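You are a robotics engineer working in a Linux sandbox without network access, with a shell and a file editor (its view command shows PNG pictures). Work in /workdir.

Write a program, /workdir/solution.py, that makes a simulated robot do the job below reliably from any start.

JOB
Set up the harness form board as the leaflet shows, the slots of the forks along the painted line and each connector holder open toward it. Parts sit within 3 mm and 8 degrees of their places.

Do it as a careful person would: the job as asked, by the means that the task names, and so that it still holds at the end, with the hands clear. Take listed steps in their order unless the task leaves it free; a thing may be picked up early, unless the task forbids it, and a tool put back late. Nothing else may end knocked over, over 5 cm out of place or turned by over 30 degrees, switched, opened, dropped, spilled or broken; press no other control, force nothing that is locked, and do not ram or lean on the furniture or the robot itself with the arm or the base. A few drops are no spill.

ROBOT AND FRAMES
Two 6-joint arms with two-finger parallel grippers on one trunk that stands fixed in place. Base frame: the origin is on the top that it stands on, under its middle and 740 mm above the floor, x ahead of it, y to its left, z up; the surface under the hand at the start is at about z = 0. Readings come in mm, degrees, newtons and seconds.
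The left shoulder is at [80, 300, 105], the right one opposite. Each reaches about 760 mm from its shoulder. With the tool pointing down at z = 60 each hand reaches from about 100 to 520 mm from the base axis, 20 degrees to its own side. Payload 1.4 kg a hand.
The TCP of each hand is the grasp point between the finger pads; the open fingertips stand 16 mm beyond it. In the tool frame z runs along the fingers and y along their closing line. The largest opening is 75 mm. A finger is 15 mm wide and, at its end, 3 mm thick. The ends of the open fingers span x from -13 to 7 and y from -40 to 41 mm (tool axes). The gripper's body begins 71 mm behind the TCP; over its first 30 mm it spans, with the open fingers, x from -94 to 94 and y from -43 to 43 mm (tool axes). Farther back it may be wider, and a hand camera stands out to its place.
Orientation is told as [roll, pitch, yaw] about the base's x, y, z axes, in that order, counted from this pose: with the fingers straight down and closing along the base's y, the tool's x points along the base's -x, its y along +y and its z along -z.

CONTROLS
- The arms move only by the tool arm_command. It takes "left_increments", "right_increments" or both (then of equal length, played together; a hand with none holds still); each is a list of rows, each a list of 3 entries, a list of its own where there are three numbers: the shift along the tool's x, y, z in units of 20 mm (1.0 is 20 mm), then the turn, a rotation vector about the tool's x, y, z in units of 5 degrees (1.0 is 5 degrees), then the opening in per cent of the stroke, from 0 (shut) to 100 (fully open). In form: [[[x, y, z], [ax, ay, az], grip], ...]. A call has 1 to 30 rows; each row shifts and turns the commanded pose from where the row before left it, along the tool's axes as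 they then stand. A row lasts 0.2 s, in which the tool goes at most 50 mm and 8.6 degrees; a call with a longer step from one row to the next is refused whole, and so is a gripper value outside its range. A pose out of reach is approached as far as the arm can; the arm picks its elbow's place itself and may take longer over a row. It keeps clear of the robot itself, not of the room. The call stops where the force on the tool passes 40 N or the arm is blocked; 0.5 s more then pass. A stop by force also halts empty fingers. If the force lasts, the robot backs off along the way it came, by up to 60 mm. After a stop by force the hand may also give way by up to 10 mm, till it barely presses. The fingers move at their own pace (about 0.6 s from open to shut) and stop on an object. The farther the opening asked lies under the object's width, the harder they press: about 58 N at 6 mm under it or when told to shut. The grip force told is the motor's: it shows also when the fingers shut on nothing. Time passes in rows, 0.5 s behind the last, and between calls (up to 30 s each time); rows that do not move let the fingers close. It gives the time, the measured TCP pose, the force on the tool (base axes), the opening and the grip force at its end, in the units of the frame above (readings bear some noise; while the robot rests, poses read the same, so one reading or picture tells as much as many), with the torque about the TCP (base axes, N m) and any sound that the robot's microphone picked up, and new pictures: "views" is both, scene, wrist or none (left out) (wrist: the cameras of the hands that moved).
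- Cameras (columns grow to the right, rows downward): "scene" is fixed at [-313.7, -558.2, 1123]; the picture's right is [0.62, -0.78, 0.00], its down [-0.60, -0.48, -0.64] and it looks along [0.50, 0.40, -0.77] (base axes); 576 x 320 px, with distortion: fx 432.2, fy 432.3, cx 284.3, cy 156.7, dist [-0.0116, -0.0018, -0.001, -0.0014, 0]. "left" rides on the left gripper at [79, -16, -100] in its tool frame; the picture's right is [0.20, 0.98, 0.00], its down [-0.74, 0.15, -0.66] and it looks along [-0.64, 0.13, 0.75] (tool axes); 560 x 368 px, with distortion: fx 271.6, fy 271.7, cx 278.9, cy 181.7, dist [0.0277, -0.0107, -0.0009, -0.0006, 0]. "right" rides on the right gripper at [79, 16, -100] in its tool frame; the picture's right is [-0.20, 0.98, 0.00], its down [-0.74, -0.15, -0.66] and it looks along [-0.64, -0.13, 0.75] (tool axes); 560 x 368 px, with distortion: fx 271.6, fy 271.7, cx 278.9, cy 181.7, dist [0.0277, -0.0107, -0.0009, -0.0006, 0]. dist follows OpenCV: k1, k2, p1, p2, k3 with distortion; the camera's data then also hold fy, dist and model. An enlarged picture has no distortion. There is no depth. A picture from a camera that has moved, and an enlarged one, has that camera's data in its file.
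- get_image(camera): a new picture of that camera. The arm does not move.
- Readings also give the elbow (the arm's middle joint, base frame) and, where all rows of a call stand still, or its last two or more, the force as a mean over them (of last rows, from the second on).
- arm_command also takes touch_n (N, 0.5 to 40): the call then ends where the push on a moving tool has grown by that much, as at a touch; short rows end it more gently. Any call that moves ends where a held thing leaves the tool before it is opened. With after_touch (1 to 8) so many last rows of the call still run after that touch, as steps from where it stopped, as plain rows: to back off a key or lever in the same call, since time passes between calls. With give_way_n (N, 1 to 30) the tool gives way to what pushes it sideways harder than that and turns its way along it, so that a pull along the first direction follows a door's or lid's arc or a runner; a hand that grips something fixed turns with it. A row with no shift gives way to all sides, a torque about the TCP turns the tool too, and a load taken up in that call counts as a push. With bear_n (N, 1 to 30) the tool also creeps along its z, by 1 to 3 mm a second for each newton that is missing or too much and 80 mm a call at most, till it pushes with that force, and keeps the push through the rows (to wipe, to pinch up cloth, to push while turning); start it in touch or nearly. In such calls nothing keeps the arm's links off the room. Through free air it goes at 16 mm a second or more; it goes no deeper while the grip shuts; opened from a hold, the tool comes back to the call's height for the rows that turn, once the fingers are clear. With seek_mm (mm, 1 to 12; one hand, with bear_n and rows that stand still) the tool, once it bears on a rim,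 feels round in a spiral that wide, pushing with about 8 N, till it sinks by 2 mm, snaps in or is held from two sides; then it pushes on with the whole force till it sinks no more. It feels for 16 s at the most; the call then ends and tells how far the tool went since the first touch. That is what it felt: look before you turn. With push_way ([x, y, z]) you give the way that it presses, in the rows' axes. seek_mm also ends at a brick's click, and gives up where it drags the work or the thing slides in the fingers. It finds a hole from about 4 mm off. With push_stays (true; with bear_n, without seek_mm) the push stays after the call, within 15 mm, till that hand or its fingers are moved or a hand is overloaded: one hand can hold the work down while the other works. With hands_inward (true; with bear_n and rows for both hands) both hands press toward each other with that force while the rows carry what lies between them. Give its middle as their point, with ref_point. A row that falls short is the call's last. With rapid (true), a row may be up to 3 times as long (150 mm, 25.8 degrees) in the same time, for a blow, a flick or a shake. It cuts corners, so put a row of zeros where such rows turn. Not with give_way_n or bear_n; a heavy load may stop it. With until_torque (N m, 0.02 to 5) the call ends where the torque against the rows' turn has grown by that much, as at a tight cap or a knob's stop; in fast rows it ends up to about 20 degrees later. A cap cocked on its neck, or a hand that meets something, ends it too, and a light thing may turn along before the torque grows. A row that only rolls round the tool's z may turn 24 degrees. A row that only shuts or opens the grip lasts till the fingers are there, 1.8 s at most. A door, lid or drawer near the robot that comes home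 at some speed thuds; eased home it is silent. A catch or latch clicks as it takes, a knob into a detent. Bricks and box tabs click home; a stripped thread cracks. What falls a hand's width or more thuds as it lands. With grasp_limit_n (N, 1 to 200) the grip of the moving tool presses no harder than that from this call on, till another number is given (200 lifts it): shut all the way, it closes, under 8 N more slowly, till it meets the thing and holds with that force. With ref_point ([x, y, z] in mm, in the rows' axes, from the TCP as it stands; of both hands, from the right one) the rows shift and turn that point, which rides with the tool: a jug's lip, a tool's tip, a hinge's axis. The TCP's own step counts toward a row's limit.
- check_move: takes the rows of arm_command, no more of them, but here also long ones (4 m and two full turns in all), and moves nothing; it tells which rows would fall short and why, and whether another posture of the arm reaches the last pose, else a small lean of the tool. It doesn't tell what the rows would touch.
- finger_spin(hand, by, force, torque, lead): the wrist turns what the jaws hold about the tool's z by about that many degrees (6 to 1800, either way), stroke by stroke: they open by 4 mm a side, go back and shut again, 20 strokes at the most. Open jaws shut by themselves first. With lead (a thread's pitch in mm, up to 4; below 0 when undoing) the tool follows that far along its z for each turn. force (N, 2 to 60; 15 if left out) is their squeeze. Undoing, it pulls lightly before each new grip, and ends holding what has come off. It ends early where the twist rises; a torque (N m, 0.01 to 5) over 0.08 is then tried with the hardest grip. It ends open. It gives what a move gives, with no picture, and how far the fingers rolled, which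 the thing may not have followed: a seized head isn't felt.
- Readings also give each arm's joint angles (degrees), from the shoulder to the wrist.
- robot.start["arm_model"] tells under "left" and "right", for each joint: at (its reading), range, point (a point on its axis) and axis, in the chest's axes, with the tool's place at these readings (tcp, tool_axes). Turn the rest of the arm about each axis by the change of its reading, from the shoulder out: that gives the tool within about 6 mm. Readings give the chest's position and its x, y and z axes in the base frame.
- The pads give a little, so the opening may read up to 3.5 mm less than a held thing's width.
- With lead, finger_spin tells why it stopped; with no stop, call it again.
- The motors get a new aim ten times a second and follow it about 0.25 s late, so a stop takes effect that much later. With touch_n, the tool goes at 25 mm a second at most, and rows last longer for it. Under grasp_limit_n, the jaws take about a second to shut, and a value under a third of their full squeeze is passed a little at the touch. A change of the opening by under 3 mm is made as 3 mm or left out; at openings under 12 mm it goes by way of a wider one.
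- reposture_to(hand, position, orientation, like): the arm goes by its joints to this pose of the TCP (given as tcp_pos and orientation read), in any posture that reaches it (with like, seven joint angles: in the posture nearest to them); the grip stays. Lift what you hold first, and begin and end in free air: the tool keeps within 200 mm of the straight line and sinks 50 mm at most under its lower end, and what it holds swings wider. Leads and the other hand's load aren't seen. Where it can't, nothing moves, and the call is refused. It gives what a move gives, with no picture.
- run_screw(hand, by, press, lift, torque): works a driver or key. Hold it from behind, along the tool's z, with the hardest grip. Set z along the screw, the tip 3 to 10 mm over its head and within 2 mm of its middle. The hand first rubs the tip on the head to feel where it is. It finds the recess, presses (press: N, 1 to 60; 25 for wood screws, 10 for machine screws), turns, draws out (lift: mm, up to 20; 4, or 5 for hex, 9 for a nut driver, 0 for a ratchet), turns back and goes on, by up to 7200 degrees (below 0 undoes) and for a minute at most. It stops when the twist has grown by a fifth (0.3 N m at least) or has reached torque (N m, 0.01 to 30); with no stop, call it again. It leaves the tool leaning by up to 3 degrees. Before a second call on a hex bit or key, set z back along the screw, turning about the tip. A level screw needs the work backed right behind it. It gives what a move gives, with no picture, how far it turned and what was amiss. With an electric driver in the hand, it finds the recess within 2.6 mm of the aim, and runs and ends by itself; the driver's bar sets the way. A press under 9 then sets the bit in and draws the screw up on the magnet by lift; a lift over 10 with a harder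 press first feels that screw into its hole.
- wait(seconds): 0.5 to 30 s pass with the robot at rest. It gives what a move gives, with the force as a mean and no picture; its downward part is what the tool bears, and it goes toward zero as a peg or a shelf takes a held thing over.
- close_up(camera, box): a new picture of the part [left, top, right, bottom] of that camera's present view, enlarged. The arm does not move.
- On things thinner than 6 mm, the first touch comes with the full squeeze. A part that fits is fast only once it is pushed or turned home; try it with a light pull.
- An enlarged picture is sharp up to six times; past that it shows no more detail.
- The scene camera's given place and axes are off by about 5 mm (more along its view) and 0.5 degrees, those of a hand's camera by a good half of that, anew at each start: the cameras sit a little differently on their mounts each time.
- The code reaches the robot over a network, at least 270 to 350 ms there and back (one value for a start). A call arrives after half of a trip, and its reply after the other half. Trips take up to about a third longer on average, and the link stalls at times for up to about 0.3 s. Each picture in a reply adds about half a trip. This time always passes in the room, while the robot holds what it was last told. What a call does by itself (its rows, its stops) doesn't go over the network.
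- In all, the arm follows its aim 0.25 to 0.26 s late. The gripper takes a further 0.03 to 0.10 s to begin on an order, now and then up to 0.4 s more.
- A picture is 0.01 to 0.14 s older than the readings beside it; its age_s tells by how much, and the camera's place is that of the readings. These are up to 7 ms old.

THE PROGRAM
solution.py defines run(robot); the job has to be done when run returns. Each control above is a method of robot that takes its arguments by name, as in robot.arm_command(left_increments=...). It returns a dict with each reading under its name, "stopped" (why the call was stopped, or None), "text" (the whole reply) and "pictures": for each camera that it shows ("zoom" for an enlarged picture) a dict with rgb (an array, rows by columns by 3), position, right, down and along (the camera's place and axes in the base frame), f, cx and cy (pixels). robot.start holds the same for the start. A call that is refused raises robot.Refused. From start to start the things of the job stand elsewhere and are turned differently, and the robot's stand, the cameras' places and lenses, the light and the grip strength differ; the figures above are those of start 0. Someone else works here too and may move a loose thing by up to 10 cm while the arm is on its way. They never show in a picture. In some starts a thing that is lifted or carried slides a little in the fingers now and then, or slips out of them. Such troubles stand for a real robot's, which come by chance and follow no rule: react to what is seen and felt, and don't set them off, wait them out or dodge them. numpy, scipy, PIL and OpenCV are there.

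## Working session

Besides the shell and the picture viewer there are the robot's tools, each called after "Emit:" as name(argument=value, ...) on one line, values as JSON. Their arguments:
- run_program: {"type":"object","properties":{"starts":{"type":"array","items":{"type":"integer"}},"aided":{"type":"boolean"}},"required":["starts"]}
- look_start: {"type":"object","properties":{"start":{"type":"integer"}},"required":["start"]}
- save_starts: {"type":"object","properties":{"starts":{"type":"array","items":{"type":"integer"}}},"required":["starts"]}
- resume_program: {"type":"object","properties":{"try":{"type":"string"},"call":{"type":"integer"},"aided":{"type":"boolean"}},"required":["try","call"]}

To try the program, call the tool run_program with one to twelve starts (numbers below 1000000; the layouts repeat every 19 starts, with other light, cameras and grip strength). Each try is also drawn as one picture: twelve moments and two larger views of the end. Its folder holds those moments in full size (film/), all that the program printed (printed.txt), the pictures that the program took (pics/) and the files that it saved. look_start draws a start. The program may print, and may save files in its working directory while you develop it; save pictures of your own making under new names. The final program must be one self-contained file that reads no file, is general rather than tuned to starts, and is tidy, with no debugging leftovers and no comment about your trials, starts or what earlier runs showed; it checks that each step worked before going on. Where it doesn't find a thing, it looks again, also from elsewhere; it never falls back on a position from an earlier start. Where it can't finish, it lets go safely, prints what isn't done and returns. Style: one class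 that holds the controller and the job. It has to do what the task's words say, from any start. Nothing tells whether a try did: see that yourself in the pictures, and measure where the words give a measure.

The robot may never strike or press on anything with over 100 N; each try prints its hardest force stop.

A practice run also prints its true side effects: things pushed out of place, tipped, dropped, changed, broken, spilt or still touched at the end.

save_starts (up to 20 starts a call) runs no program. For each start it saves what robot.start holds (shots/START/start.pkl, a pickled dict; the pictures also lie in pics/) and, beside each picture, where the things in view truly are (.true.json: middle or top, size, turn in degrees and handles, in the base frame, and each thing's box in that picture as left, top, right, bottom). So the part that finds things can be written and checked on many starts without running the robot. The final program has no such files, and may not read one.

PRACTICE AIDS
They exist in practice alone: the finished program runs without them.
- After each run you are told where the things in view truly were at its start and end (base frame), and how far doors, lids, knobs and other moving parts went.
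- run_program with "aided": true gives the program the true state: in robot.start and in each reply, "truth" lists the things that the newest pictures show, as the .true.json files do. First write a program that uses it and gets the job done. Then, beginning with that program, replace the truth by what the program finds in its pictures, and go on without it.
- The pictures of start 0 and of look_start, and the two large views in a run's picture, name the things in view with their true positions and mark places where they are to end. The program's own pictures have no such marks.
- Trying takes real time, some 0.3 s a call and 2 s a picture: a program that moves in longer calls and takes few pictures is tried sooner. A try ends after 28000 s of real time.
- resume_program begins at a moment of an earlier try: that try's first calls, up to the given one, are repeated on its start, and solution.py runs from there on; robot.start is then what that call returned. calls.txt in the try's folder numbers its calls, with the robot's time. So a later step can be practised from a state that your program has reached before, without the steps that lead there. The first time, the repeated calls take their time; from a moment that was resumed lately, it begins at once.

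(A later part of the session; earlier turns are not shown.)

```bash
cd /workdir && cat src/30_vision.py src/40_parts.py
```

```text
# ------------------------------------------------------------------------------------------------------ vision

def make_view(picture, T):
    """A picture freed of distortion, with its camera's pose."""
    rgb, f = picture["rgb"], picture["f"]
    size = np.array(rgb.shape[1::-1])
    centre = np.array([picture["cx"], picture["cy"]]) - 0.5
    if "dist" in picture:
        K = np.array([[f, 0, centre[0]], [0, f, centre[1]], [0, 0, 1]])
        maps = cv2.initUndistortRectifyMap(K, np.array(picture["dist"], float), None, K, size, cv2.CV_32FC1)
        rgb = cv2.remap(rgb, *maps, cv2.INTER_CUBIC, borderMode=cv2.BORDER_REPLICATE)
    return Record(rgb=rgb.astype(np.float32), T=T, f=f, centre=centre, size=size)


def pixels(view, points):
    """Pixels of points given in the camera's frame."""
    return view.f * points[..., :2] / np.maximum(points[..., 2:], 1) + view.centre


def rays(view, uv):
    """World directions through pixels, scaled to a depth of one."""
    return np.concatenate([(uv - view.centre) / view.f, np.ones_like(uv[..., :1])], -1) @ view.T[:3, :3].T


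def coarse_grid(view):
    return np.stack(np.meshgrid(*[np.arange(1.5, n, 4) for n in view.size]), -1)


def full_size(view, coarse):
    return cv2.resize(coarse.astype(np.float32), view.size, interpolation=cv2.INTER_NEAREST)


def in_picture(view, uv, border=3):
    return ((uv > border) & (uv < view.size - 1 - border)).all(-1)


def sample(image, uv, mode=cv2.INTER_LINEAR):
    if not uv.size:
        return np.zeros(uv.shape[:-1] + image.shape[2:])
    grid = uv.astype(np.float32).reshape(-1, uv.shape[-2], 2)
    return cv2.remap(image, grid, None, mode, borderMode=cv2.BORDER_REPLICATE).reshape(uv.shape[:-1] + image.shape[2:])


def log_channels(rgb):
    return np.moveaxis(np.log(cv2.GaussianBlur(rgb, (0, 0), 0.7) + 8), -1, 0)


def tints(rgb):
    """For each colour of interest, how surely each pixel has it, from -1 to 1."""
    r, g, b = log_channels(rgb)
    scores = {"blue": np.minimum(b - r - 0.3, 2 * (b - g)) / 0.3,
              "red": (r - g - 0.68) / 0.25,
              "green": np.minimum(g - r - 0.22, g - b) / 0.22,
              "yellow": np.minimum((g - b - 0.84) / 0.2, (0.7 - r + g) / 0.15),
              "black": np.minimum((4.2 - r) / 0.3, (0.35 - abs(r - b - 0.15) - 2 * np.maximum(g - r, 0)) / 0.15),
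              "white": np.minimum((b - 4.4) / 0.2, (0.3 - abs(r - b)) / 0.1),
              "wood": np.minimum.reduce([r - g - 0.52 * (g - b) - 0.03, r - g - 0.2, 0.62 - r + g]) / 0.05,
              "table": np.minimum.reduce([0.52 * (g - b) + 0.03 - r + g, g - b - 0.3, 0.85 - g + b, r - g]) / 0.05}
    return {name: np.clip(score, -1, 1).astype(np.float32) for name, score in scores.items()}


def silhouette(view, pieces, C, margin=0.0):
    """The pixels that pieces cover when they stand at C in the camera's frame."""
    mask = np.zeros(view.size[::-1], np.uint8)
    for p in pieces:
        points = apply(C, p.corners)
        hull = cv2.convexHull((16 * pixels(view, points)).astype(np.int32))
        cv2.fillConvexPoly(mask, hull, 1, shift=4)
        width = int(2 * (p.rounding + margin) * view.f / max(points[:, 2].mean(), 20))
        if width > 1:
            cv2.polylines(mask, [hull], True, 1, width, shift=4)
    return mask


def with_faded_shades(view, colour, T, dark=False):
    """The view, with those shades counted to a colour that show inside a part at T but not around it.

    Glare and shadow take the colour out of a face. With dark, all that is dark close to the part counts as well.
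    """
    shape, C = SHAPES[KINDS[colour]], inv(view.T) @ T
    inside, near, around = [silhouette(view, shape.pieces, C, margin) > 0 for margin in (0, 3, 10)]
    r, g, b = log_channels(view.rgb)
    shades = np.ravel_multi_index(np.int32([(g - 2) / 0.15, (r - g + 1) / 0.07, (g - b + 1) / 0.09]), (32,) * 3, "clip")
    own, other = [gaussian_filter(np.bincount(shades[mask], minlength=32 ** 3).reshape((32,) * 3) / (mask.sum() + 1), 0.6)
                  for mask in (inside & (view.depth > apply(C, shape.middle)[2]), around & ~near)]
    faded = np.clip(np.log((own + 1e-9) / (other + 1e-4)) - 1, -1, 1).astype(np.float32).ravel()[shades]
    if dark and (around > view.gripper).any():
        darkness = np.clip((np.percentile(g[around > view.gripper], 70) - g - 0.4) / 0.1, -1, 1).astype(np.float32)
        faded = np.where(view.gripper, faded, np.maximum(faded, darkness))
    return Record(**{**vars(view), "tints": {colour: np.maximum(view.tints[colour], np.where(near, faded, -1))}})


def outline(view, pieces, C, step=1.5):
    """Points along the outline of pieces that stand at C in the camera's frame, and the outward picture normals."""
    points, normals, owners, hulls = [], [], [], []
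    for number, p in enumerate(pieces):
        corners = apply(C, p.corners)
        corners = corners[cv2.convexHull(pixels(view, corners).astype(np.float32), returnPoints=False)[:, 0]]
        corners = np.vstack([corners, corners[:1]])
        uv, scale = pixels(view, corners), view.f / max(corners[:, 2].mean(), 20)
        sides = np.diff(uv, axis=0)
        lengths, outward = norm(sides, axis=1) + 1e-9, unit(sides[:, ::-1] * (1, -1))
        hulls.append((outward, (outward * uv[:-1]).sum(1) + p.rounding * scale))
        ends = np.cumsum(lengths)
        along = np.arange(step * scale / 2, ends[-1], step * scale)[:400]
        i = np.searchsorted(ends, along)
        found = corners[i + 1] + (corners[i] - corners[i + 1]) * ((ends[i] - along) / lengths[i])[:, None]
        points.append(found + p.rounding * unit(edge_planes(found, outward[i])))
        normals.append(outward[i])
        owners.append(np.full(len(i), number))
    points, normals, owners = np.vstack(points), np.vstack(normals), np.concatenate(owners)
    uv = pixels(view, points)
    outer = np.ones(len(uv), bool)
    for number, (outward, offsets) in enumerate(hulls):
        outer &= (owners == number) | ((uv @ outward.T - offsets).max(1) > -0.3)
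    return points[outer], normals[outer]


def edge_planes(points, normals):
    """Normals of the planes that pass through the camera and through edges in its picture."""
    return np.c_[normals, -(normals * points[:, :2]).sum(1) / np.maximum(points[:, 2], 1)]


def board_edges():
    """Points on the board's rim and on the painted line, each with the direction from dark to light."""
    rectangles = [(BOARD_TOP * Z, BOARD_HALF, -1)]
    for a, b in PAINTED_LINE:
        a, b = hole_place(a), hole_place(b)
        rectangles.append(((a + b) / 2, np.maximum(abs(a - b) / 2 - 8.2, 2), 1))
    points, ways = [], []
    for (middle, half, sense), axis, side in product(rectangles, (0, 1), (-1, 1)):
        across, along = side * np.eye(3)[axis], np.eye(3)[1 - axis]
        span = half[1 - axis] - 1
        for t in np.linspace(-span, span, max(2, int(span / 3))):
            points.append(middle + half[axis] * across + t * along)
            ways.append(sense * across)
    return np.array(points), np.array(ways)


BOARD_EDGES = board_edges()


def find_edges(image, uv, normals, reach):
    """The shift along each normal to the clearest rise of a grey image or change of a colour one, and its size."""
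    shifts = np.arange(-reach - 2.0, reach + 3)
    line = uv[:, None] + shifts[:, None] * normals[:, None]
    profile = sum(sample(image, line + s * normals[:, None, ::-1] * (1, -1)) for s in (-1, 0, 1)) / 3
    rise = profile[:, 2:] - profile[:, :-2]
    if rise.ndim == 3:
        rise = norm(rise, axis=2)
    before, at, after = rise[:, :-2], rise[:, 1:-1], rise[:, 2:]
    best = np.argmax(at * (at >= before) * (at >= after) * np.exp(-0.5 * (shifts[2:-2] / reach) ** 2), 1)
    before, at, after = [a[np.arange(len(uv)), best] for a in (before, at, after)]
    return shifts[2:-2][best] + np.clip((after - before) / np.maximum(4 * at - 2 * (before + after), 1e-6), -1, 1), at


def align(view, T, match, reaches, frame, spread):
    """Moves a model from T until its edges lie on the picture's.

    match(C, reach) gives edge points in the camera's frame, their picture normals, the shift to the edge found and
    whether one was found. The move is held back by spread, its expected size along and about the axes of frame.
    """
    F = inv(view.T) @ frame
    in_frame = inv(frame) @ T
    prior = np.diag(1 / np.square(spread, dtype=float))
    move = np.eye(4)
    for reach in reaches:
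        points, normals, shifts, found = match(F @ move @ in_frame, reach)
        goals = (pixels(view, points) * normals).sum(1) + shifts
        model = apply(inv(F @ move), points)
        for scale in np.maximum(reach * np.array([0.5, 0.3, 0.2, 0.15]), 0.6):
            moved = apply(move, model)
            points = apply(F, moved)
            misses = goals - (pixels(view, points) * normals).sum(1)
            pull = edge_planes(points, normals) * view.f / np.maximum(points[:, 2:], 1) @ F[:3, :3]
            J = np.c_[pull, np.radians(np.cross(moved, pull))]
            weights = found / (1 + (misses / scale) ** 2) ** 2 / (2 * scale) ** 2
            information = J.T @ (J * weights[:, None])
            move = untwist(np.linalg.solve(information + prior, J.T @ (weights * misses) - prior @ twist(move))) @ move
    hits = found & (abs(misses) < 0.3 * reaches[-1])
    return Record(T=frame @ move @ in_frame, hits=hits.sum(), share=hits.sum() / max(len(hits), 1),
                  information=information)


def outline_matcher(view, pieces, colour):
    """A matcher for align: the outline of pieces against the border of a colour."""
    paling = -view.tints[colour]

    def match(C, reach):
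        points, normals = outline(view, pieces, C)
        shown = visible(view, points)
        if colour == "black":
            shown &= sample(view.gripper, pixels(view, points)) == 0
        points, normals = points[shown], normals[shown]
        uv = pixels(view, points)
        shifts, rise = find_edges(paling, uv, normals, reach)
        if reach <= 5:
            shifts += find_edges(view.rgb, uv + shifts[:, None] * normals, normals, 3)[0]
        return points, normals, shifts, rise > 0.25
    return match


def board_matcher(view):
    """A matcher for align: the board's rim and painted line."""
    blue = np.ascontiguousarray(view.rgb[..., 2])

    def match(C, reach):
        points, ways = apply(C, BOARD_EDGES[0]), BOARD_EDGES[1] @ C[:3, :3].T
        uv = pixels(view, points)
        shown = (points[:, 2] > 20) & in_picture(view, uv) & (sample(view.gripper, uv) == 0)
        points, ways, uv = points[shown], ways[shown], uv[shown]
        planes = np.cross(points, np.cross(C[:3, 2], ways))
        normals = unit(planes[:, :2]) * np.sign((planes * ways).sum(1))[:, None]
        shifts, rise = find_edges(blue, uv, normals, reach)
        return points, normals, shifts, rise > 10
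    return match


def visible(view, points):
    """Whether points in the camera's frame are in the picture and in front of everything known."""
    uv = pixels(view, points)
    return (points[..., 2] > 20) & in_picture(view, uv) & (sample(view.depth, uv, cv2.INTER_NEAREST) > points[..., 2] - 4)


def faces_hit(pieces, origin, directions):
    """For rays in the pieces' frame, a number for the face that each one hits (0 for none), and its range."""
    nearest, faces = np.full(len(directions), np.inf), np.zeros(len(directions), int)
    for p in pieces:
        facing = directions @ p.planes[:, :3].T + 1e-12
        reach = -(p.planes[:, :3] @ origin + p.planes[:, 3]) / facing
        entries = np.where(facing < 0, reach, -np.inf)
        enter = entries.max(1)
        hit = (enter < np.where(facing > 0, reach, np.inf).min(1)) & (enter < nearest)
        nearest[hit] = enter[hit]
        names = (np.round(p.planes * (2, 2, 2, 0.5)) @ (1, 5, 25, 125)).astype(int)
        faces[hit] = names[entries[hit].argmax(1)]
    return faces, nearest


def gripper_depth(view, mount, opening):
    """The pixels that the gripper covers in a view of its camera, and its depth there."""
    pieces = gripper_pieces(opening) + [cuboid((-94, 7), (-43, 43), (-88, -65), 0)]
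    ways = rays(view, coarse_grid(view)) @ (view.T @ inv(mount))[:3, :3]
    depth = faces_hit(pieces, mount[:3, 3], ways.reshape(-1, 3))[1].reshape(ways.shape[:2])
    return silhouette(view, pieces, inv(mount), 1), full_size(view, np.minimum(depth, 2000))


def misfit(view, colour, T):
    """How badly a part at T explains the picture: by the area of its colour, and by the shading of its faces."""
    shape = SHAPES[KINDS[colour]]
    corners = apply(inv(view.T) @ T, shape.corners)
    scale = view.f / max(corners[:, 2].min(), 20)
    low, high = pixels(view, corners).min(0) - 8 * scale, pixels(view, corners).max(0) + 8 * scale
    uv = np.stack(np.meshgrid(*np.linspace(low, high, 64).T), -1).reshape(-1, 2)
    faces, depth = faces_hit(shape.pieces, apply(inv(T), view.T[:3, 3]), rays(view, uv) @ T[:3, :3])
    depth = np.where(faces != 0, depth, corners[:, 2].mean())
    tint = sample(view.tints[colour], uv) * in_picture(view, uv)
    shown = in_picture(view, uv) & (sample(view.depth, uv, cv2.INTER_NEAREST) > depth)
    cover = cv2.blur((faces != 0).reshape(64, 64).astype(float), (3, 3)).ravel()
    inside, outside = (cover > 0.99) & shown, (cover < 0.01) & (sample(view.clutter, uv) == 0)
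    lit = inside & (tint > 0.3)
    if lit.sum() < max(0.15 * (cover > 0.99).sum(), 20):
        return 1.0, 1.0
    wrong = np.maximum(-tint, 0)[inside].sum() + np.maximum(tint, 0)[outside].sum()
    shade = np.log(sample(view.rgb, uv[lit]).max(1) + 8)
    return min(wrong / inside.sum(), 1.0), unevenness(faces[lit], shade)


def unevenness(faces, shade):
    """The share of the pixels' differences in shade that is left within the faces."""
    face = np.unique(faces, return_inverse=True)[1]
    even = (np.bincount(face, shade) / np.bincount(face))[face]
    return (np.mean((shade - even) ** 2) + 1e-3) / (shade.var() + 1e-3)
# ------------------------------------------------------------------------------------------- the pose of a part

def shortest_turn(a, b):
    """Rotation vectors that take the directions a to b."""
    return unit(np.cross(a, b) + 1e-9 * X) * angle_between(a, b)[..., None]


def attitudes(shape, leaning):
    """Turns that a part may have: at rest on a level top, or leaning in any way."""
    ups = shape.ups
    if leaning:
        rolls = np.arange(0, 360 / len(shape.turns), 22.5)
        ups = np.array([(spin(Z, roll) @ spin(Y, tilt))[:3, 2] for roll in rolls for tilt in range(22, 160, 22)])
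    return (spin(Z, np.arange(0, 360, 20 if leaning else 12))[:, None] @ pose(turn=shortest_turn(ups, Z))).reshape(-1, 4, 4)


def gap_under(shape, T, supports):
    """How far parts at T are from touching the nearest of the supports."""
    corners = apply(T, shape.corners)
    return np.min([(box_distance(corners, b) - shape.roundings).min(-1) for b in supports], 0)


def levelled(shape, T):
    """The nearest pose in which the part is at rest on a level top, and the angle to it."""
    ups = shape.ups @ T[:3, :3].T
    if len(shape.turns) == 4:
        ups = np.array([T[:3, 2], -T[:3, 2], unit(Z - T[2, 2] * T[:3, 2])])
    elif len(shape.turns) == 2:
        ups = np.vstack([ups, -ups])
    turn = shortest_turn(ups[np.argmax(ups[:, 2])], Z)
    return turned_about(apply(T, shape.middle), turn) @ T, norm(turn)


def rough_poses(view, colour, place, supports, leaning):
    """The poses near a place whose silhouettes cover the colour best."""
    shape, eye = SHAPES[KINDS[colour]], view.T[:3, 3]
    turns = attitudes(shape, leaning) @ pose(-shape.middle)
    heights = -(apply(turns, shape.corners)[..., 2] - shape.roundings).min(1)

    def resting(ways):
        low, high = [pose(eye + ways * ((heights + top - eye[2]) / ways[..., 2])[:, None]) @ turns for top in (0, BOARD_TOP)]
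        return np.where((gap_under(shape, low, supports) < -9)[:, None, None], high, low)

    seen = apply(inv(view.T), place)
    shrink = 0.75 * seen[2] / view.f
    middle = pixels(view, seen)
    small = Record(f=view.f * shrink, centre=(view.centre - middle) * shrink + 30, size=np.array([61, 61]))
    uv = middle + np.stack(np.meshgrid(*[np.arange(-48, 49)] * 2), -1) / shrink
    tint = sample(cv2.blur(view.tints[colour], (3, 3)), uv) * in_picture(view, uv)
    tint *= (sample(view.depth, uv, cv2.INTER_NEAREST) > seen[2]) * np.where((sample(view.clutter, uv) > 0) & (tint > 0), 0.3, 1)
    scores, shifts = [], []
    for C in inv(view.T) @ resting(place - eye):
        template = silhouette(small, shape.pieces, C).astype(np.float32)
        _, score, _, shift = cv2.minMaxLoc(cv2.matchTemplate(tint, template, cv2.TM_CCORR))
        scores.append(score)
        shifts.append(shift)
    return resting(rays(view, middle + (np.array(shifts) - 18) / shrink))[np.argsort(scores)[::-1]]


def pose_difference(shape, A, B):
    """The shift and the least turn between poses of a part."""
    shift = norm(apply(A, shape.middle) - apply(B, shape.middle), axis=-1)
    return shift, np.min([norm(twist(inv(A) @ B @ turn)[..., 3:], axis=-1) for turn in shape.turns], 0)


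def refined(view, colour, T, spread, frame=None, reaches=(16, 11, 8, 5, 4, 4)):
    """A part's pose fitted to a picture, with the doubt that is left."""
    shape = SHAPES[KINDS[colour]]
    frame = pose(apply(T, shape.middle)) if frame is None else frame
    fit = align(view, T, outline_matcher(view, shape.pieces, colour), reaches, frame, spread)
    area, shading = misfit(view, colour, fit.T)
    return Record(T=fit.T, view=view, doubt=4 * area + (1 - fit.share) + 0.4 * shading, terms=(area, fit.share, shading))


def alike(shape, A, B):
    shift, turn = pose_difference(shape, A, B)
    return (shift < 12) & (turn < 15)


def peg_turned(view, T, earlier):
    """A post's pose, turned about its axis till its square peg fits the picture; if that is hidden, as earlier."""
    shape, step = SHAPES["post"], 0.3
    grid = np.array(list(product(*[np.arange(-11, 11, step)] * 2, [0])))
    uv = pixels(view, apply(inv(view.T) @ T, 7 * Z) + grid)
    eye, ways = apply(inv(T), view.T[:3, 3]), rays(view, uv) @ T[:3, :3]
    front = np.minimum(faces_hit([cylinder(11.2, (15, 19))] + shape.pieces[2:], eye, ways)[1], sample(view.depth, uv))
    shown = in_picture(view, uv) & (faces_hit([cylinder(7.3, (0, 16))], eye, ways)[1] < front)
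    tint, shade = sample(view.tints["yellow"], uv[shown]), np.log(sample(view.rgb, uv[shown])[:, 0] + 8)
    turns = spin(Z, np.arange(-44, 46, 2))
    costs = 0.02 * pose_difference(shape, T @ turns, earlier)[1]
    for i, R in enumerate(turns[:, :3, :3] if (tint > 0).sum() > 10 else ()):
        faces = faces_hit(shape.pieces[:1], eye @ R, ways[shown] @ R)[0]
        costs[i] += step ** 2 * (0.3 * (tint > 0).sum() * unevenness(faces[tint > 0], shade[tint > 0]) - tint[faces != 0].sum())
    return T @ turns[np.argmin(costs)]


def likeliest(part, fits):
    """The best of the fits, with its lead over all unlike ones; the lead that the part's last pose had counts on."""
    poses = np.array([fit.T for fit in fits])
    doubts = np.array([fit.doubt for fit in fits]) - part.lead * alike(part.shape, poses, part.T)
    best = fits[np.argmin(doubts)]
    best.lead = np.min(doubts[~alike(part.shape, poses, best.T)] - doubts.min(), initial=CLEAR_LEAD)
    if KINDS[part.colour] == "post":
        best.T = peg_turned(best.view, best.T, part.T)
    return best


def identify(view, part, place, supports):
    """The likeliest pose of a part that shows near a place."""
    shape, fits = part.shape, []

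    def consider(T, picture=view):
        fit = refined(picture, part.colour, T, [4, 4, 4, 6, 6, 8])
        gap = gap_under(shape, fit.T, supports) / (1.5 + 0.01 * norm(place - view.T[:3, 3]))
        fit.doubt += min(0.1 * gap ** 2, 1) * (not in_hole(fit.T)) + 0.1 * min(levelled(shape, fit.T)[1] / 10, 1) ** 2
        fits.append(fit)
        fits.sort(key=lambda f: f.doubt)

    def quarter_turns(T):
        return T @ spin(Z, np.arange(4) * 90 / len(shape.turns))

    seats = SEATS[norm(apply(SEATS, shape.middle) - place, axis=1) < 25]
    for T in [part.T, *seats[:4 // len(shape.turns)]]:
        consider(T)
    for leaning, count in ((False, 10), (True, 30)):
        tried = []
        for T in rough_poses(view, part.colour, place, supports, leaning):
            if not tried or pose_difference(shape, np.array(tried), T)[1].min() > 15:
                tried.append(T)
                consider(T)
            if len(tried) == count:
                break
        for T in quarter_turns(fits[0].T):
            consider(T)
        for guess in (fits[0].T, part.T) if fits[0].doubt > CLEAR_FIT else ():
            faded = with_faded_shades(view, part.colour, guess)
            for T in quarter_turns(guess):
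                consider(T, faded)
        if fits[0].doubt < CLEAR_FIT:
            break
    return likeliest(part, fits)


def in_hole(T):
    """Whether the peg of a part at T is well inside one of the board's holes."""
    return T[2, 2] > 0.98 and norm((SEATS[:, :3, 3] + 2 * Z - T[:3, 3]) / (5, 5, 8), axis=1).min() < 1


def seat_near(shape, T):
    """The seat in which a part seen at T is home, or None."""
    shift, turn = pose_difference(shape, SEATS, T)
    best = np.argmin(shift + turn / 10)
    return SEATS[best] if shift[best] < 4.5 and T[2, 2] > 0.99 else None


def at_rest(shape, T, eye, supports):
    """A pose seen from eye, put right by what bears the part: a hole or a level top."""
    level, angle = levelled(shape, T)
    if seat_near(shape, T) is not None:
        return seat_near(shape, T)
    T = level if angle < 4 else T
    way = unit(apply(T, shape.middle) - eye)
    return pose(way * np.clip(gap_under(shape, T, supports) / abs(way[2]), -4, 4)) @ T


def held_pose(view, part, tool):
    """The likeliest pose of a part in the fingers, between which it may have slid or turned."""
    kind, expected = KINDS[part.colour], tool @ part.in_hand
    frame = tool @ spin(Y, np.degrees(np.arctan2(part.in_hand[0, 2], part.in_hand[2, 2])))
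    spread = [1, 0.4, 1, 1.2, 2, 8] if kind == "post" else [1, 0.3, 1, 0.3, 1.2, 0.3]
    fits = []

    def consider(guess, picture=view):
        for T in guess @ spin(Z, np.arange(0, 360, 90 if kind == "holder" else 360)):
            fit = refined(picture, part.colour, T, spread, frame)
            fit.doubt += 0.01 * (angle_between(fit.T[:3, 2], expected[:3, 2]) + pose_difference(part.shape, fit.T, expected)[0])
            fits.append(fit)
        fits.sort(key=lambda f: f.doubt)

    consider(expected, with_faded_shades(view, part.colour, expected, dark=True))
    consider(expected, with_faded_shades(view, part.colour, expected))
    for slips in ([], product((-6, 0, 6), (0, 7), (-18, 0, 18))):
        for x, z, lean in slips:
            consider(tool @ pose((x, 0, z), lean * Y) @ part.in_hand)
        consider(fits[0].T, with_faded_shades(view, part.colour, fits[0].T))
        if fits[0].doubt < CLEAR_FIT:
            break
    return likeliest(part, fits)
```

```bash
cd /workdir && cat devwrap.py build.py rep.py seg.py ed.py; ls runs
```

```text
# ---- DEV WRAPPER (not in the final file)
import pickle as _pk, time as _tm, traceback as _tb, os as _os, gzip as _gz
np.set_printoptions(suppress=True, linewidth=220, precision=2)
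LIMIT=1000
class Spy:
    def __init__(s, robot):
        s._r=robot; s.start=robot.start; s.Refused=robot.Refused; s.truth={}; s.n=0; s.t=robot.start.get('time',0); s.pics=0; s.last=robot.start; s.real=0; s.hard=[]; s.all=[]
        s.keep(robot.start)
    def keep(s,r):
        if r.get('truth') is not None:
            s.now=r['truth']
            for t in r['truth']:
                s.all=[u for u in s.all if not(u['name']==t['name'] and norm(np.subtract(u['centre'],t['centre']))<15)]+[t]
    def __getattr__(s,name):
        def f(**k):
            if s.n>LIMIT: raise KeyboardInterrupt
            t0=_tm.time(); r=getattr(s._r,name)(**k); s.real+=_tm.time()-t0; s.n+=1; s.t=r.get('time',s.t); s.pics+=len(r.get('pictures',{})); s.keep(r)
            if 'left_tcp_pos' in r: s.last=r
            if name=='check_move':
                if 'short' in r['text']: log('CHECK',r['text'][:400].replace('\n',' | '))
            elif name not in('close_up','get_image'):
                ex=[l for l in r['text'].split('\n') if not l.startswith(('time','left_','right_','chest','head pan','stops so far','hardest press','left joints allow','right joints allow'))]
                if ex or r['stopped']: log('REPLY',ex)
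                s.hard=[l for l in r['text'].split('\n') if l.startswith(('hardest','stops so'))]
            return r
        return f
def log(*a): print(f'[{SPY.n} {SPY.t:.0f}s]',*a,flush=True)
NAMES={'blue':'routing fork','yellow':'corner post','red':'red connector holder','green':'green connector holder','black':'black connector holder'}
def true_base():
    best=None
    for t in SPY.all:
        if t['name']=='peg block':
            s=np.sign(apply(pose((*JOB.base[:2],0),JOB.base[2]*Z),t['centre'])[1])
            b=twist(pose((20,295*s,11))@inv(pose(t['centre'],(t['yaw']+90)*Z)))[[0,1,5]]; e=norm((b-JOB.base)*(1,1,3))
            if best is None or e<best[0]: best=e,b
    bl=[t for t in SPY.all if t['name']=='peg block'][:2]
    if len(bl)==2 and bl[0]['yaw']==bl[1]['yaw'] and abs(norm(np.subtract(bl[0]['centre'],bl[1]['centre']))-590)<2:
        d=np.subtract(bl[0]['centre'],bl[1]['centre']); d*=np.sign(d[1])
        return twist(pose((20,0,11))@inv(pose(np.mean([t['centre'] for t in bl],0),np.degrees(np.arctan2(-d[0],d[1]))*Z)))[[0,1,5]]
    return best[1] if best and best[0]<25 else JOB.base
def truth_of(colour,place):
    b=true_base(); B=pose((*b[:2],0),b[2]*Z)
    c=[dict(t,w=apply(B,t['centre']),wyaw=t['yaw']+b[2]) for t in SPY.all[::-1] if t['name']==NAMES.get(colour,colour)]
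    return min(c,key=lambda t:norm(t['w']-place)) if c else None
def describe(colour,T):
    sh=SHAPES[KINDS[colour]]; m=apply(T,sh.middle); t=truth_of(colour,m); tilt=angle_between(T[:3,2],Z); yaw=np.degrees(np.arctan2(T[1,0],T[0,0]))
    s=f'{colour} at {m.round(1)} tilt {tilt:.1f} yaw {yaw:.1f}'+(f' up {T[2,:3].round(2)}' if tilt>10 else '')
    if t is not None:
        p=360/len(sh.turns); s+=f" | err {(m-t['w']).round(1)} dtilt {tilt-t['tilt']:.1f}"+(f" dyaw {(yaw-t['wyaw']+p/2)%p-p/2:.1f}" if t['tilt']<10 else '')
    return s
def slim(v):
    return dict(rgb=cv2.imencode('.png',v.rgb.clip(0,255).astype(np.uint8))[1],T=v.T,f=v.f,centre=v.centre,size=v.size,q=v.q,**{k:getattr(v,k) for k in('depth','clutter','gripper','ground') if hasattr(v,k)})
def dump(name,o):
    with _gz.open(f'{name}_{SPY.n:04d}.pkz','wb',compresslevel=1) as f: _pk.dump(o,f)
_identify=identify
def identify(view,part,place,supports):
    t0=_tm.time(); f=_identify(view,part,place,supports); colour=part.colour
    log('ID',describe(colour,f.T),f'doubt {f.doubt:.2f} lead {f.lead:.2f}',np.array(getattr(f,'terms',0)),f'dist {norm(place-view.T[:3,3]):.0f} {_tm.time()-t0:.1f}s')
    dump('id',dict(view=slim(view),colour=colour,place=place,supports=supports,T=f.T,doubt=f.doubt,truth=truth_of(colour,place),T0=part.T,lead0=part.lead))
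    return f
_held=held_pose
def held_pose(view,part,tool):
    t0=_tm.time(); f=_held(view,part,tool); colour,in_hand=part.colour,part.in_hand
    log('HELD',colour,'change',twist(inv(tool@in_hand)@f.T).round(1),f'doubt {f.doubt:.2f} lead {f.lead:.2f}',np.array(getattr(f,'terms',0)),f'{_tm.time()-t0:.1f}s',describe(colour,f.T))
    dump('held',dict(view=slim(view),colour=colour,tool=tool,in_hand=in_hand,T=f.T,doubt=f.doubt,truth=truth_of(colour,apply(f.T,part.shape.middle)),T0=part.T,lead0=part.lead))
    return f
def spy_on(name,before=None,after=None):
    if not hasattr(FormBoardJob,name): return
    f=getattr(FormBoardJob,name)
    def g(self,*a,**k):
        m=before(self,*a,**k) if before else None
        r=f(self,*a,**k)
        if after: after(self,r,m,*a,**k)
        return r
    setattr(FormBoardJob,name,g)
spy_on('sight_board',lambda s,arm,v,*a:(len(arm.sightings),s.tool(arm,v.q)),lambda s,r,m,arm,v,*a:len(arm.sightings)>m[0] and log('SIGHT',arm.name,len(arm.sightings),'q',v.q.round(),'before',twist(arm.sightings[-1].inverse@m[1]).round(1),'after',twist(arm.sightings[-1].inverse@s.tool(arm,v.q)).round(1)))
def _furn(s,r,m):
    o=[]
    for b in s.blocks:
        t=truth_of('peg block',b.T[:3,3]); o.append((twist(b.T)[[0,1,5]].round(),t and np.r_[t['w'][:2],(t['wyaw']+180)%180-90].round()))
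    t=truth_of('form board leaflet',X); e=s.leaflet.T@inv(spin(Y,28)@pose((40,0,150)))@pose(96.5*X)
    log('FURN',*[x for p in o for x in p],'leaflet',twist(e)[[0,1,5]].round(),t and np.r_[t['w'][:2],t['wyaw']+90].round())
spy_on('place_furniture',None,_furn)
spy_on('lose',lambda s,p:log('LOSE',p.colour,s.middle(p).round()))
spy_on('register',lambda s,arm,v,c,p,w,e:log('BLOB',arm.name,c,p.round(),w))
spy_on('look_at',lambda s,p,l,*a:log('INSPECT',p.round(),len(l)))
spy_on('take_in',None,lambda s,r,m,arm,v,*a:dump('raw',slim(v)))
spy_on('find_way',None,lambda s,r,m,arm,g:r is None and log('NOWAY',arm.name,arm.q.round(),g.round(),s.clearance(arm,np.array([arm.q,g]))))
def gname(G): return f"lean {np.degrees(np.arctan2(G[2,0],-G[2,2])):.0f} close {np.degrees(np.arctan2(-G[0,1],G[1,1])):.0f} tip {apply(G,16*Z).round()}"
QUIET=[]
spy_on('next_move',lambda s,*a:(QUIET.append(1),_tm.time())[1],lambda s,r,m,c,*a:(QUIET.clear(),log('NEXT',c,f'{_tm.time()-m:.1f}s',r and (describe(r[0].colour,r[0].T),r[1][:2,3]))))
for _n in('insert','lower','lay_down','release','take','inspect'): spy_on(_n,None,lambda s,r,m,*a,_n=_n:log(_n.upper(),r,[x.name for x in s.arms if x.held]))
spy_on('plan',lambda s,*a:_tm.time(),lambda s,r,m,p,*a:QUIET or log('PLAN',p.colour,f'{_tm.time()-m:.1f}s',r and f'{r.cost:.0f}',r and [f"{n} {gname(G)} -> {S[:3,3].round()} {'up' if S[2,2]>.9 else 'bed'}" for n,G,S in getattr(r,'legs',[(r.arm.name,r.grip,r.spot)])]))
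spy_on('glide',None,lambda s,r,m,arm,T,*a,**k:log('glide',r,'miss',(s.place_of(arm)[:3,3]-T[:3,3]).round(1),twist(s.place_of(arm)@inv(T))[3:].round(1),'F',arm.force,'op',arm.opening,k or ''))
spy_on('set_fingers',None,lambda s,r,m,arm,o,*a,**k:log('FINGERS',o,'->',arm.opening,SPY.last[arm.name+'_gripper_force'],'F',arm.force))
spy_on('press',lambda s,arm,*a,**k:s.place_of(arm),lambda s,r,m,arm,*a,**k:log('PRESS',a,k,f'-> {r:.1f} moved',twist(s.place_of(arm))[:3]-m[:3,3],twist(s.place_of(arm)@inv(m))[3:].round(1),'F',arm.force))
def state(s):
    d={k:v for k,v in vars(s).items() if k not in('robot','ground')}
    d['arms']=[Record(**dict(vars(a),held=None)) for a in s.arms]
    d['parts']=[Record(**dict(vars(p),seen=None)) for p in s.parts]
    return d
def main(job): job.run()
def run(robot):
    global SPY,JOB
    SPY=Spy(robot); t0=_tm.time()
    try:
        JOB=FormBoardJob(SPY); main(JOB)
    except BaseException: print(_tb.format_exc()[-900:])
    dump('state',state(JOB))
    print('\n'*3000); print(f'calls {SPY.n} pics {SPY.pics} sim {SPY.t:.0f}s real {_tm.time()-t0:.0f}s (robot {SPY.real:.0f}s)',*SPY.hard,*globals().get('NOTE',[]))
import glob,sys
body='\n\n'.join(open(f).read() for f in sorted(glob.glob('/workdir/src/[1-8]*.py'))).replace('\n\n\n    #','\n\n    #')
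open('/workdir/core.py','w').write(body)
if len(sys.argv)>1 and sys.argv[1]=='final': open('/workdir/solution.py','w').write(body)
elif len(sys.argv)>1: open('/workdir/solution.py','w').write(body+'\n\n'+open('/workdir/devwrap.py').read()+('\n\n'+open(sys.argv[1]).read() if sys.argv[1]!='dev' else ''))
# rep.py <runglob>: one compact event line per run
import sys,glob,re
for d in sorted(glob.glob('runs/'+sys.argv[1])):
    o=[]
    for l in open(d+'/printed.txt'):
        m=re.match(r'\[(\d+) (\d+)s\] (\w+) (.*)',l)
        if not m:
            if l.strip(): o.append('«'+l.strip()[:150]+'»')
            continue
        n,t,k,r=m.groups()
        if k=='NEXT': o.append(f'\n {n}:{r.split()[0][:3]}'+('-NONE' if 'None' in r else '' if 'up [' not in r else '_')+(f'({r.split()[1]})' if float(r.split()[1][:-1])>6 else '')) if len(sys.argv)>2 else o.append(f'| {n}:{r.split()[0][:3]}'+('-NONE' if 'None' in r else '' if 'up [' not in r else '_')+(f'({r.split()[1]})' if float(r.split()[1][:-1])>6 else ''))
        elif k=='TAKE' and '[]' in r: o.append(f'MISS{n}')
        elif k=='INSERT': o.append('in' if r.startswith('True') else f'NOTIN{n}')
        elif k=='LOWER': o.append('bed' if r.startswith('True') else f'NOBED{n}')
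        elif k in('LAY_DOWN','NUDGE'): o.append(f'{k}{n}')
        elif k=='LOSE': o.append(f'lose-{r[:3]}{n}')
        elif k=='INSPECT' and r[0]=='[': o.append('i')
        elif k in('ID','HELD') and float(re.search(r'doubt ([\d.]+)',r)[1])>=.8: o.append(f'{k.lower()}?{r[:3]}{n}')
        elif k=='NOWAY': o.append('noway')
        elif k=='CHECK': o.append('chk')
        elif k=='REPLY' and not re.search('as much as was asked',r): o.append(f'R{n}')
    s=[];
    for x in o:
        if s and s[-1][0]==x: s[-1][1]+=1
        else: s.append([x,1])
    print(d[5:],' '.join(x+(f'*{c}' if c>1 else '') for x,c in s)[:3000])
# seg.py run from to [exclude-regex]
import sys,re,glob
ex=sys.argv[4] if len(sys.argv)>4 else 'SIGHT|FURN'
for l in open(glob.glob('runs/'+sys.argv[1])[0]+'/printed.txt'):
    m=re.match(r'\[(\d+) \d+s\] (.*)',l)
    if m and int(sys.argv[2])<=int(m[1])<=int(sys.argv[3]) and not re.search(ex,l):
        print(m[1],re.sub(r'(\d)\.(?=[ \]])',r'\1',re.sub(r' +',' ',m[2])).replace('[ ','[').replace(' ]',']').replace('-0 ','0 ').replace('-0]','0]')[:210])
import re
def sub(f,a,b):
    f='/workdir/'+f; s=open(f).read(); assert s.count(a)==1,(s.count(a),a); open(f,'w').write(s.replace(a,b))
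def func(f,name,new):
    """replace a def (method or function) by new text"""
    f='/workdir/'+f; L=open(f).read().split('\n')
    i=[k for k,l in enumerate(L) if re.match(rf'(    )?def {name}\(',l)]; assert len(i)==1,(name,i); i=i[0]
    ind=len(L[i])-len(L[i].lstrip()); j=i+1
    while j<len(L) and (not L[j].strip() or len(L[j])-len(L[j].lstrip())>ind): j+=1
    while not L[j-1].strip(): j-=1
    if L[i-1].strip().startswith('@'): i-=1
    L[i:j+(0 if new else 1+(ind==0))]=new.strip('\n').split('\n') if new else []; open(f,'w').write('\n'.join(L))
H,G,V,P,J,K='src/10_head.py','src/20_geom.py','src/30_vision.py','src/40_parts.py','src/50_job.py','src/60_work.py'
002_start1
003_start17
004_start0
006_start0
007_start23
008_start13
008_start9
009_start13
010_start12
010_start14
010_start17
010_start3
011_start17
012_start17
014_start0
015_start0
015_start4
```

```bash
cd /workdir && sed -i 's/^LIMIT=1000/LIMIT=700/' devwrap.py && python build.py dev && df -h /workdir | tail -1 && du -sh runs
```

```text
/dev/vda        252G  2.5G   79G   4% /
1.1G	runs
```

Emit:
run_program(starts=[4], aided=true)

```text
start 4: the program ran to its end; ended at 724 s after 477 calls; force stops 0; side effects: none; picture: runs/016_start4/film.png
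truly, at the start (base frame, mm): routing fork middle [478.0, 256.0, 8.0], turned -179.0 degrees; routing fork middle [85.0, -20.0, 31.0], turned 55.0 degrees; routing fork middle [339.0, -461.0, 31.0], turned -166.0 degrees; routing fork middle [418.0, -462.0, 31.0], turned -15.0 degrees; corner post middle [449.0, 295.0, 31.0], turned -144.0 degrees; corner post middle [194.0, 220.0, 31.0], turned 171.0 degrees; corner post middle [519.0, -280.0, 31.0], turned 95.0 degrees; red connector holder middle [283.0, 174.0, 15.0], turned 166.0 degrees; green connector holder middle [375.0, -269.0, 15.0], turned -50.0 degrees; black connector holder middle [184.0, -241.0, 22.0], turned 73.0 degrees; peg block middle [353.0, -351.0, 11.0], turned -87.0 degrees; peg block middle [318.0, 271.0, 11.0], turned -85.0 degrees; orange fuse middle [354.0, -581.0, 25.0], turned -87.0 degrees; green fuse middle [304.0, -583.0, 25.0], turned -87.0 degrees; form board leaflet middle [573.0, -13.0, 133.0], turned -82.0 degrees; yellow fuse middle [254.0, -586.0, 25.0], turned -87.0 degrees
truly, at the end (base frame, mm): routing fork middle [319.0, -57.0, 36.0], turned -88.0 degrees; routing fork middle [248.0, -61.0, 36.0], turned 93.0 degrees; routing fork middle [315.0, 21.0, 36.0], turned -87.0 degrees; routing fork middle [253.0, -138.0, 36.0], turned 89.0 degrees; corner post middle [245.0, 18.0, 36.0], turned -177.0 degrees; corner post middle [392.0, -132.0, 36.0], turned 92.0 degrees; corner post middle [322.0, -135.0, 36.0], turned 93.0 degrees; green connector holder middle [375.0, -269.0, 15.0], turned -50.0 degrees; black connector holder middle [256.0, -217.0, 27.0], turned 93.0 degrees; peg block middle [318.0, 271.0, 11.0], turned -85.0 degrees; peg block middle [353.0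, -351.0, 11.0], turned -87.0 degrees; yellow fuse middle [254.0, -586.0, 25.0], turned -87.0 degrees; green fuse middle [304.0, -583.0, 25.0], turned -87.0 degrees; orange fuse middle [354.0, -581.0, 25.0], turned -87.0 degrees; yellow fuse middle [256.0, -626.0, 25.0], turned -87.0 degrees; green fuse middle [306.0, -623.0, 25.0], turned -87.0 degrees




























































































































































































































































































































































































































































































































































































































































































































































































































































































































































































































































































































































































































































































































































































































































































































































































































































































































































































































































































































































































































































































































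




















































































































































































































































































































































































































calls 477 pics 158 sim 724s real 580s (robot 481s)
```

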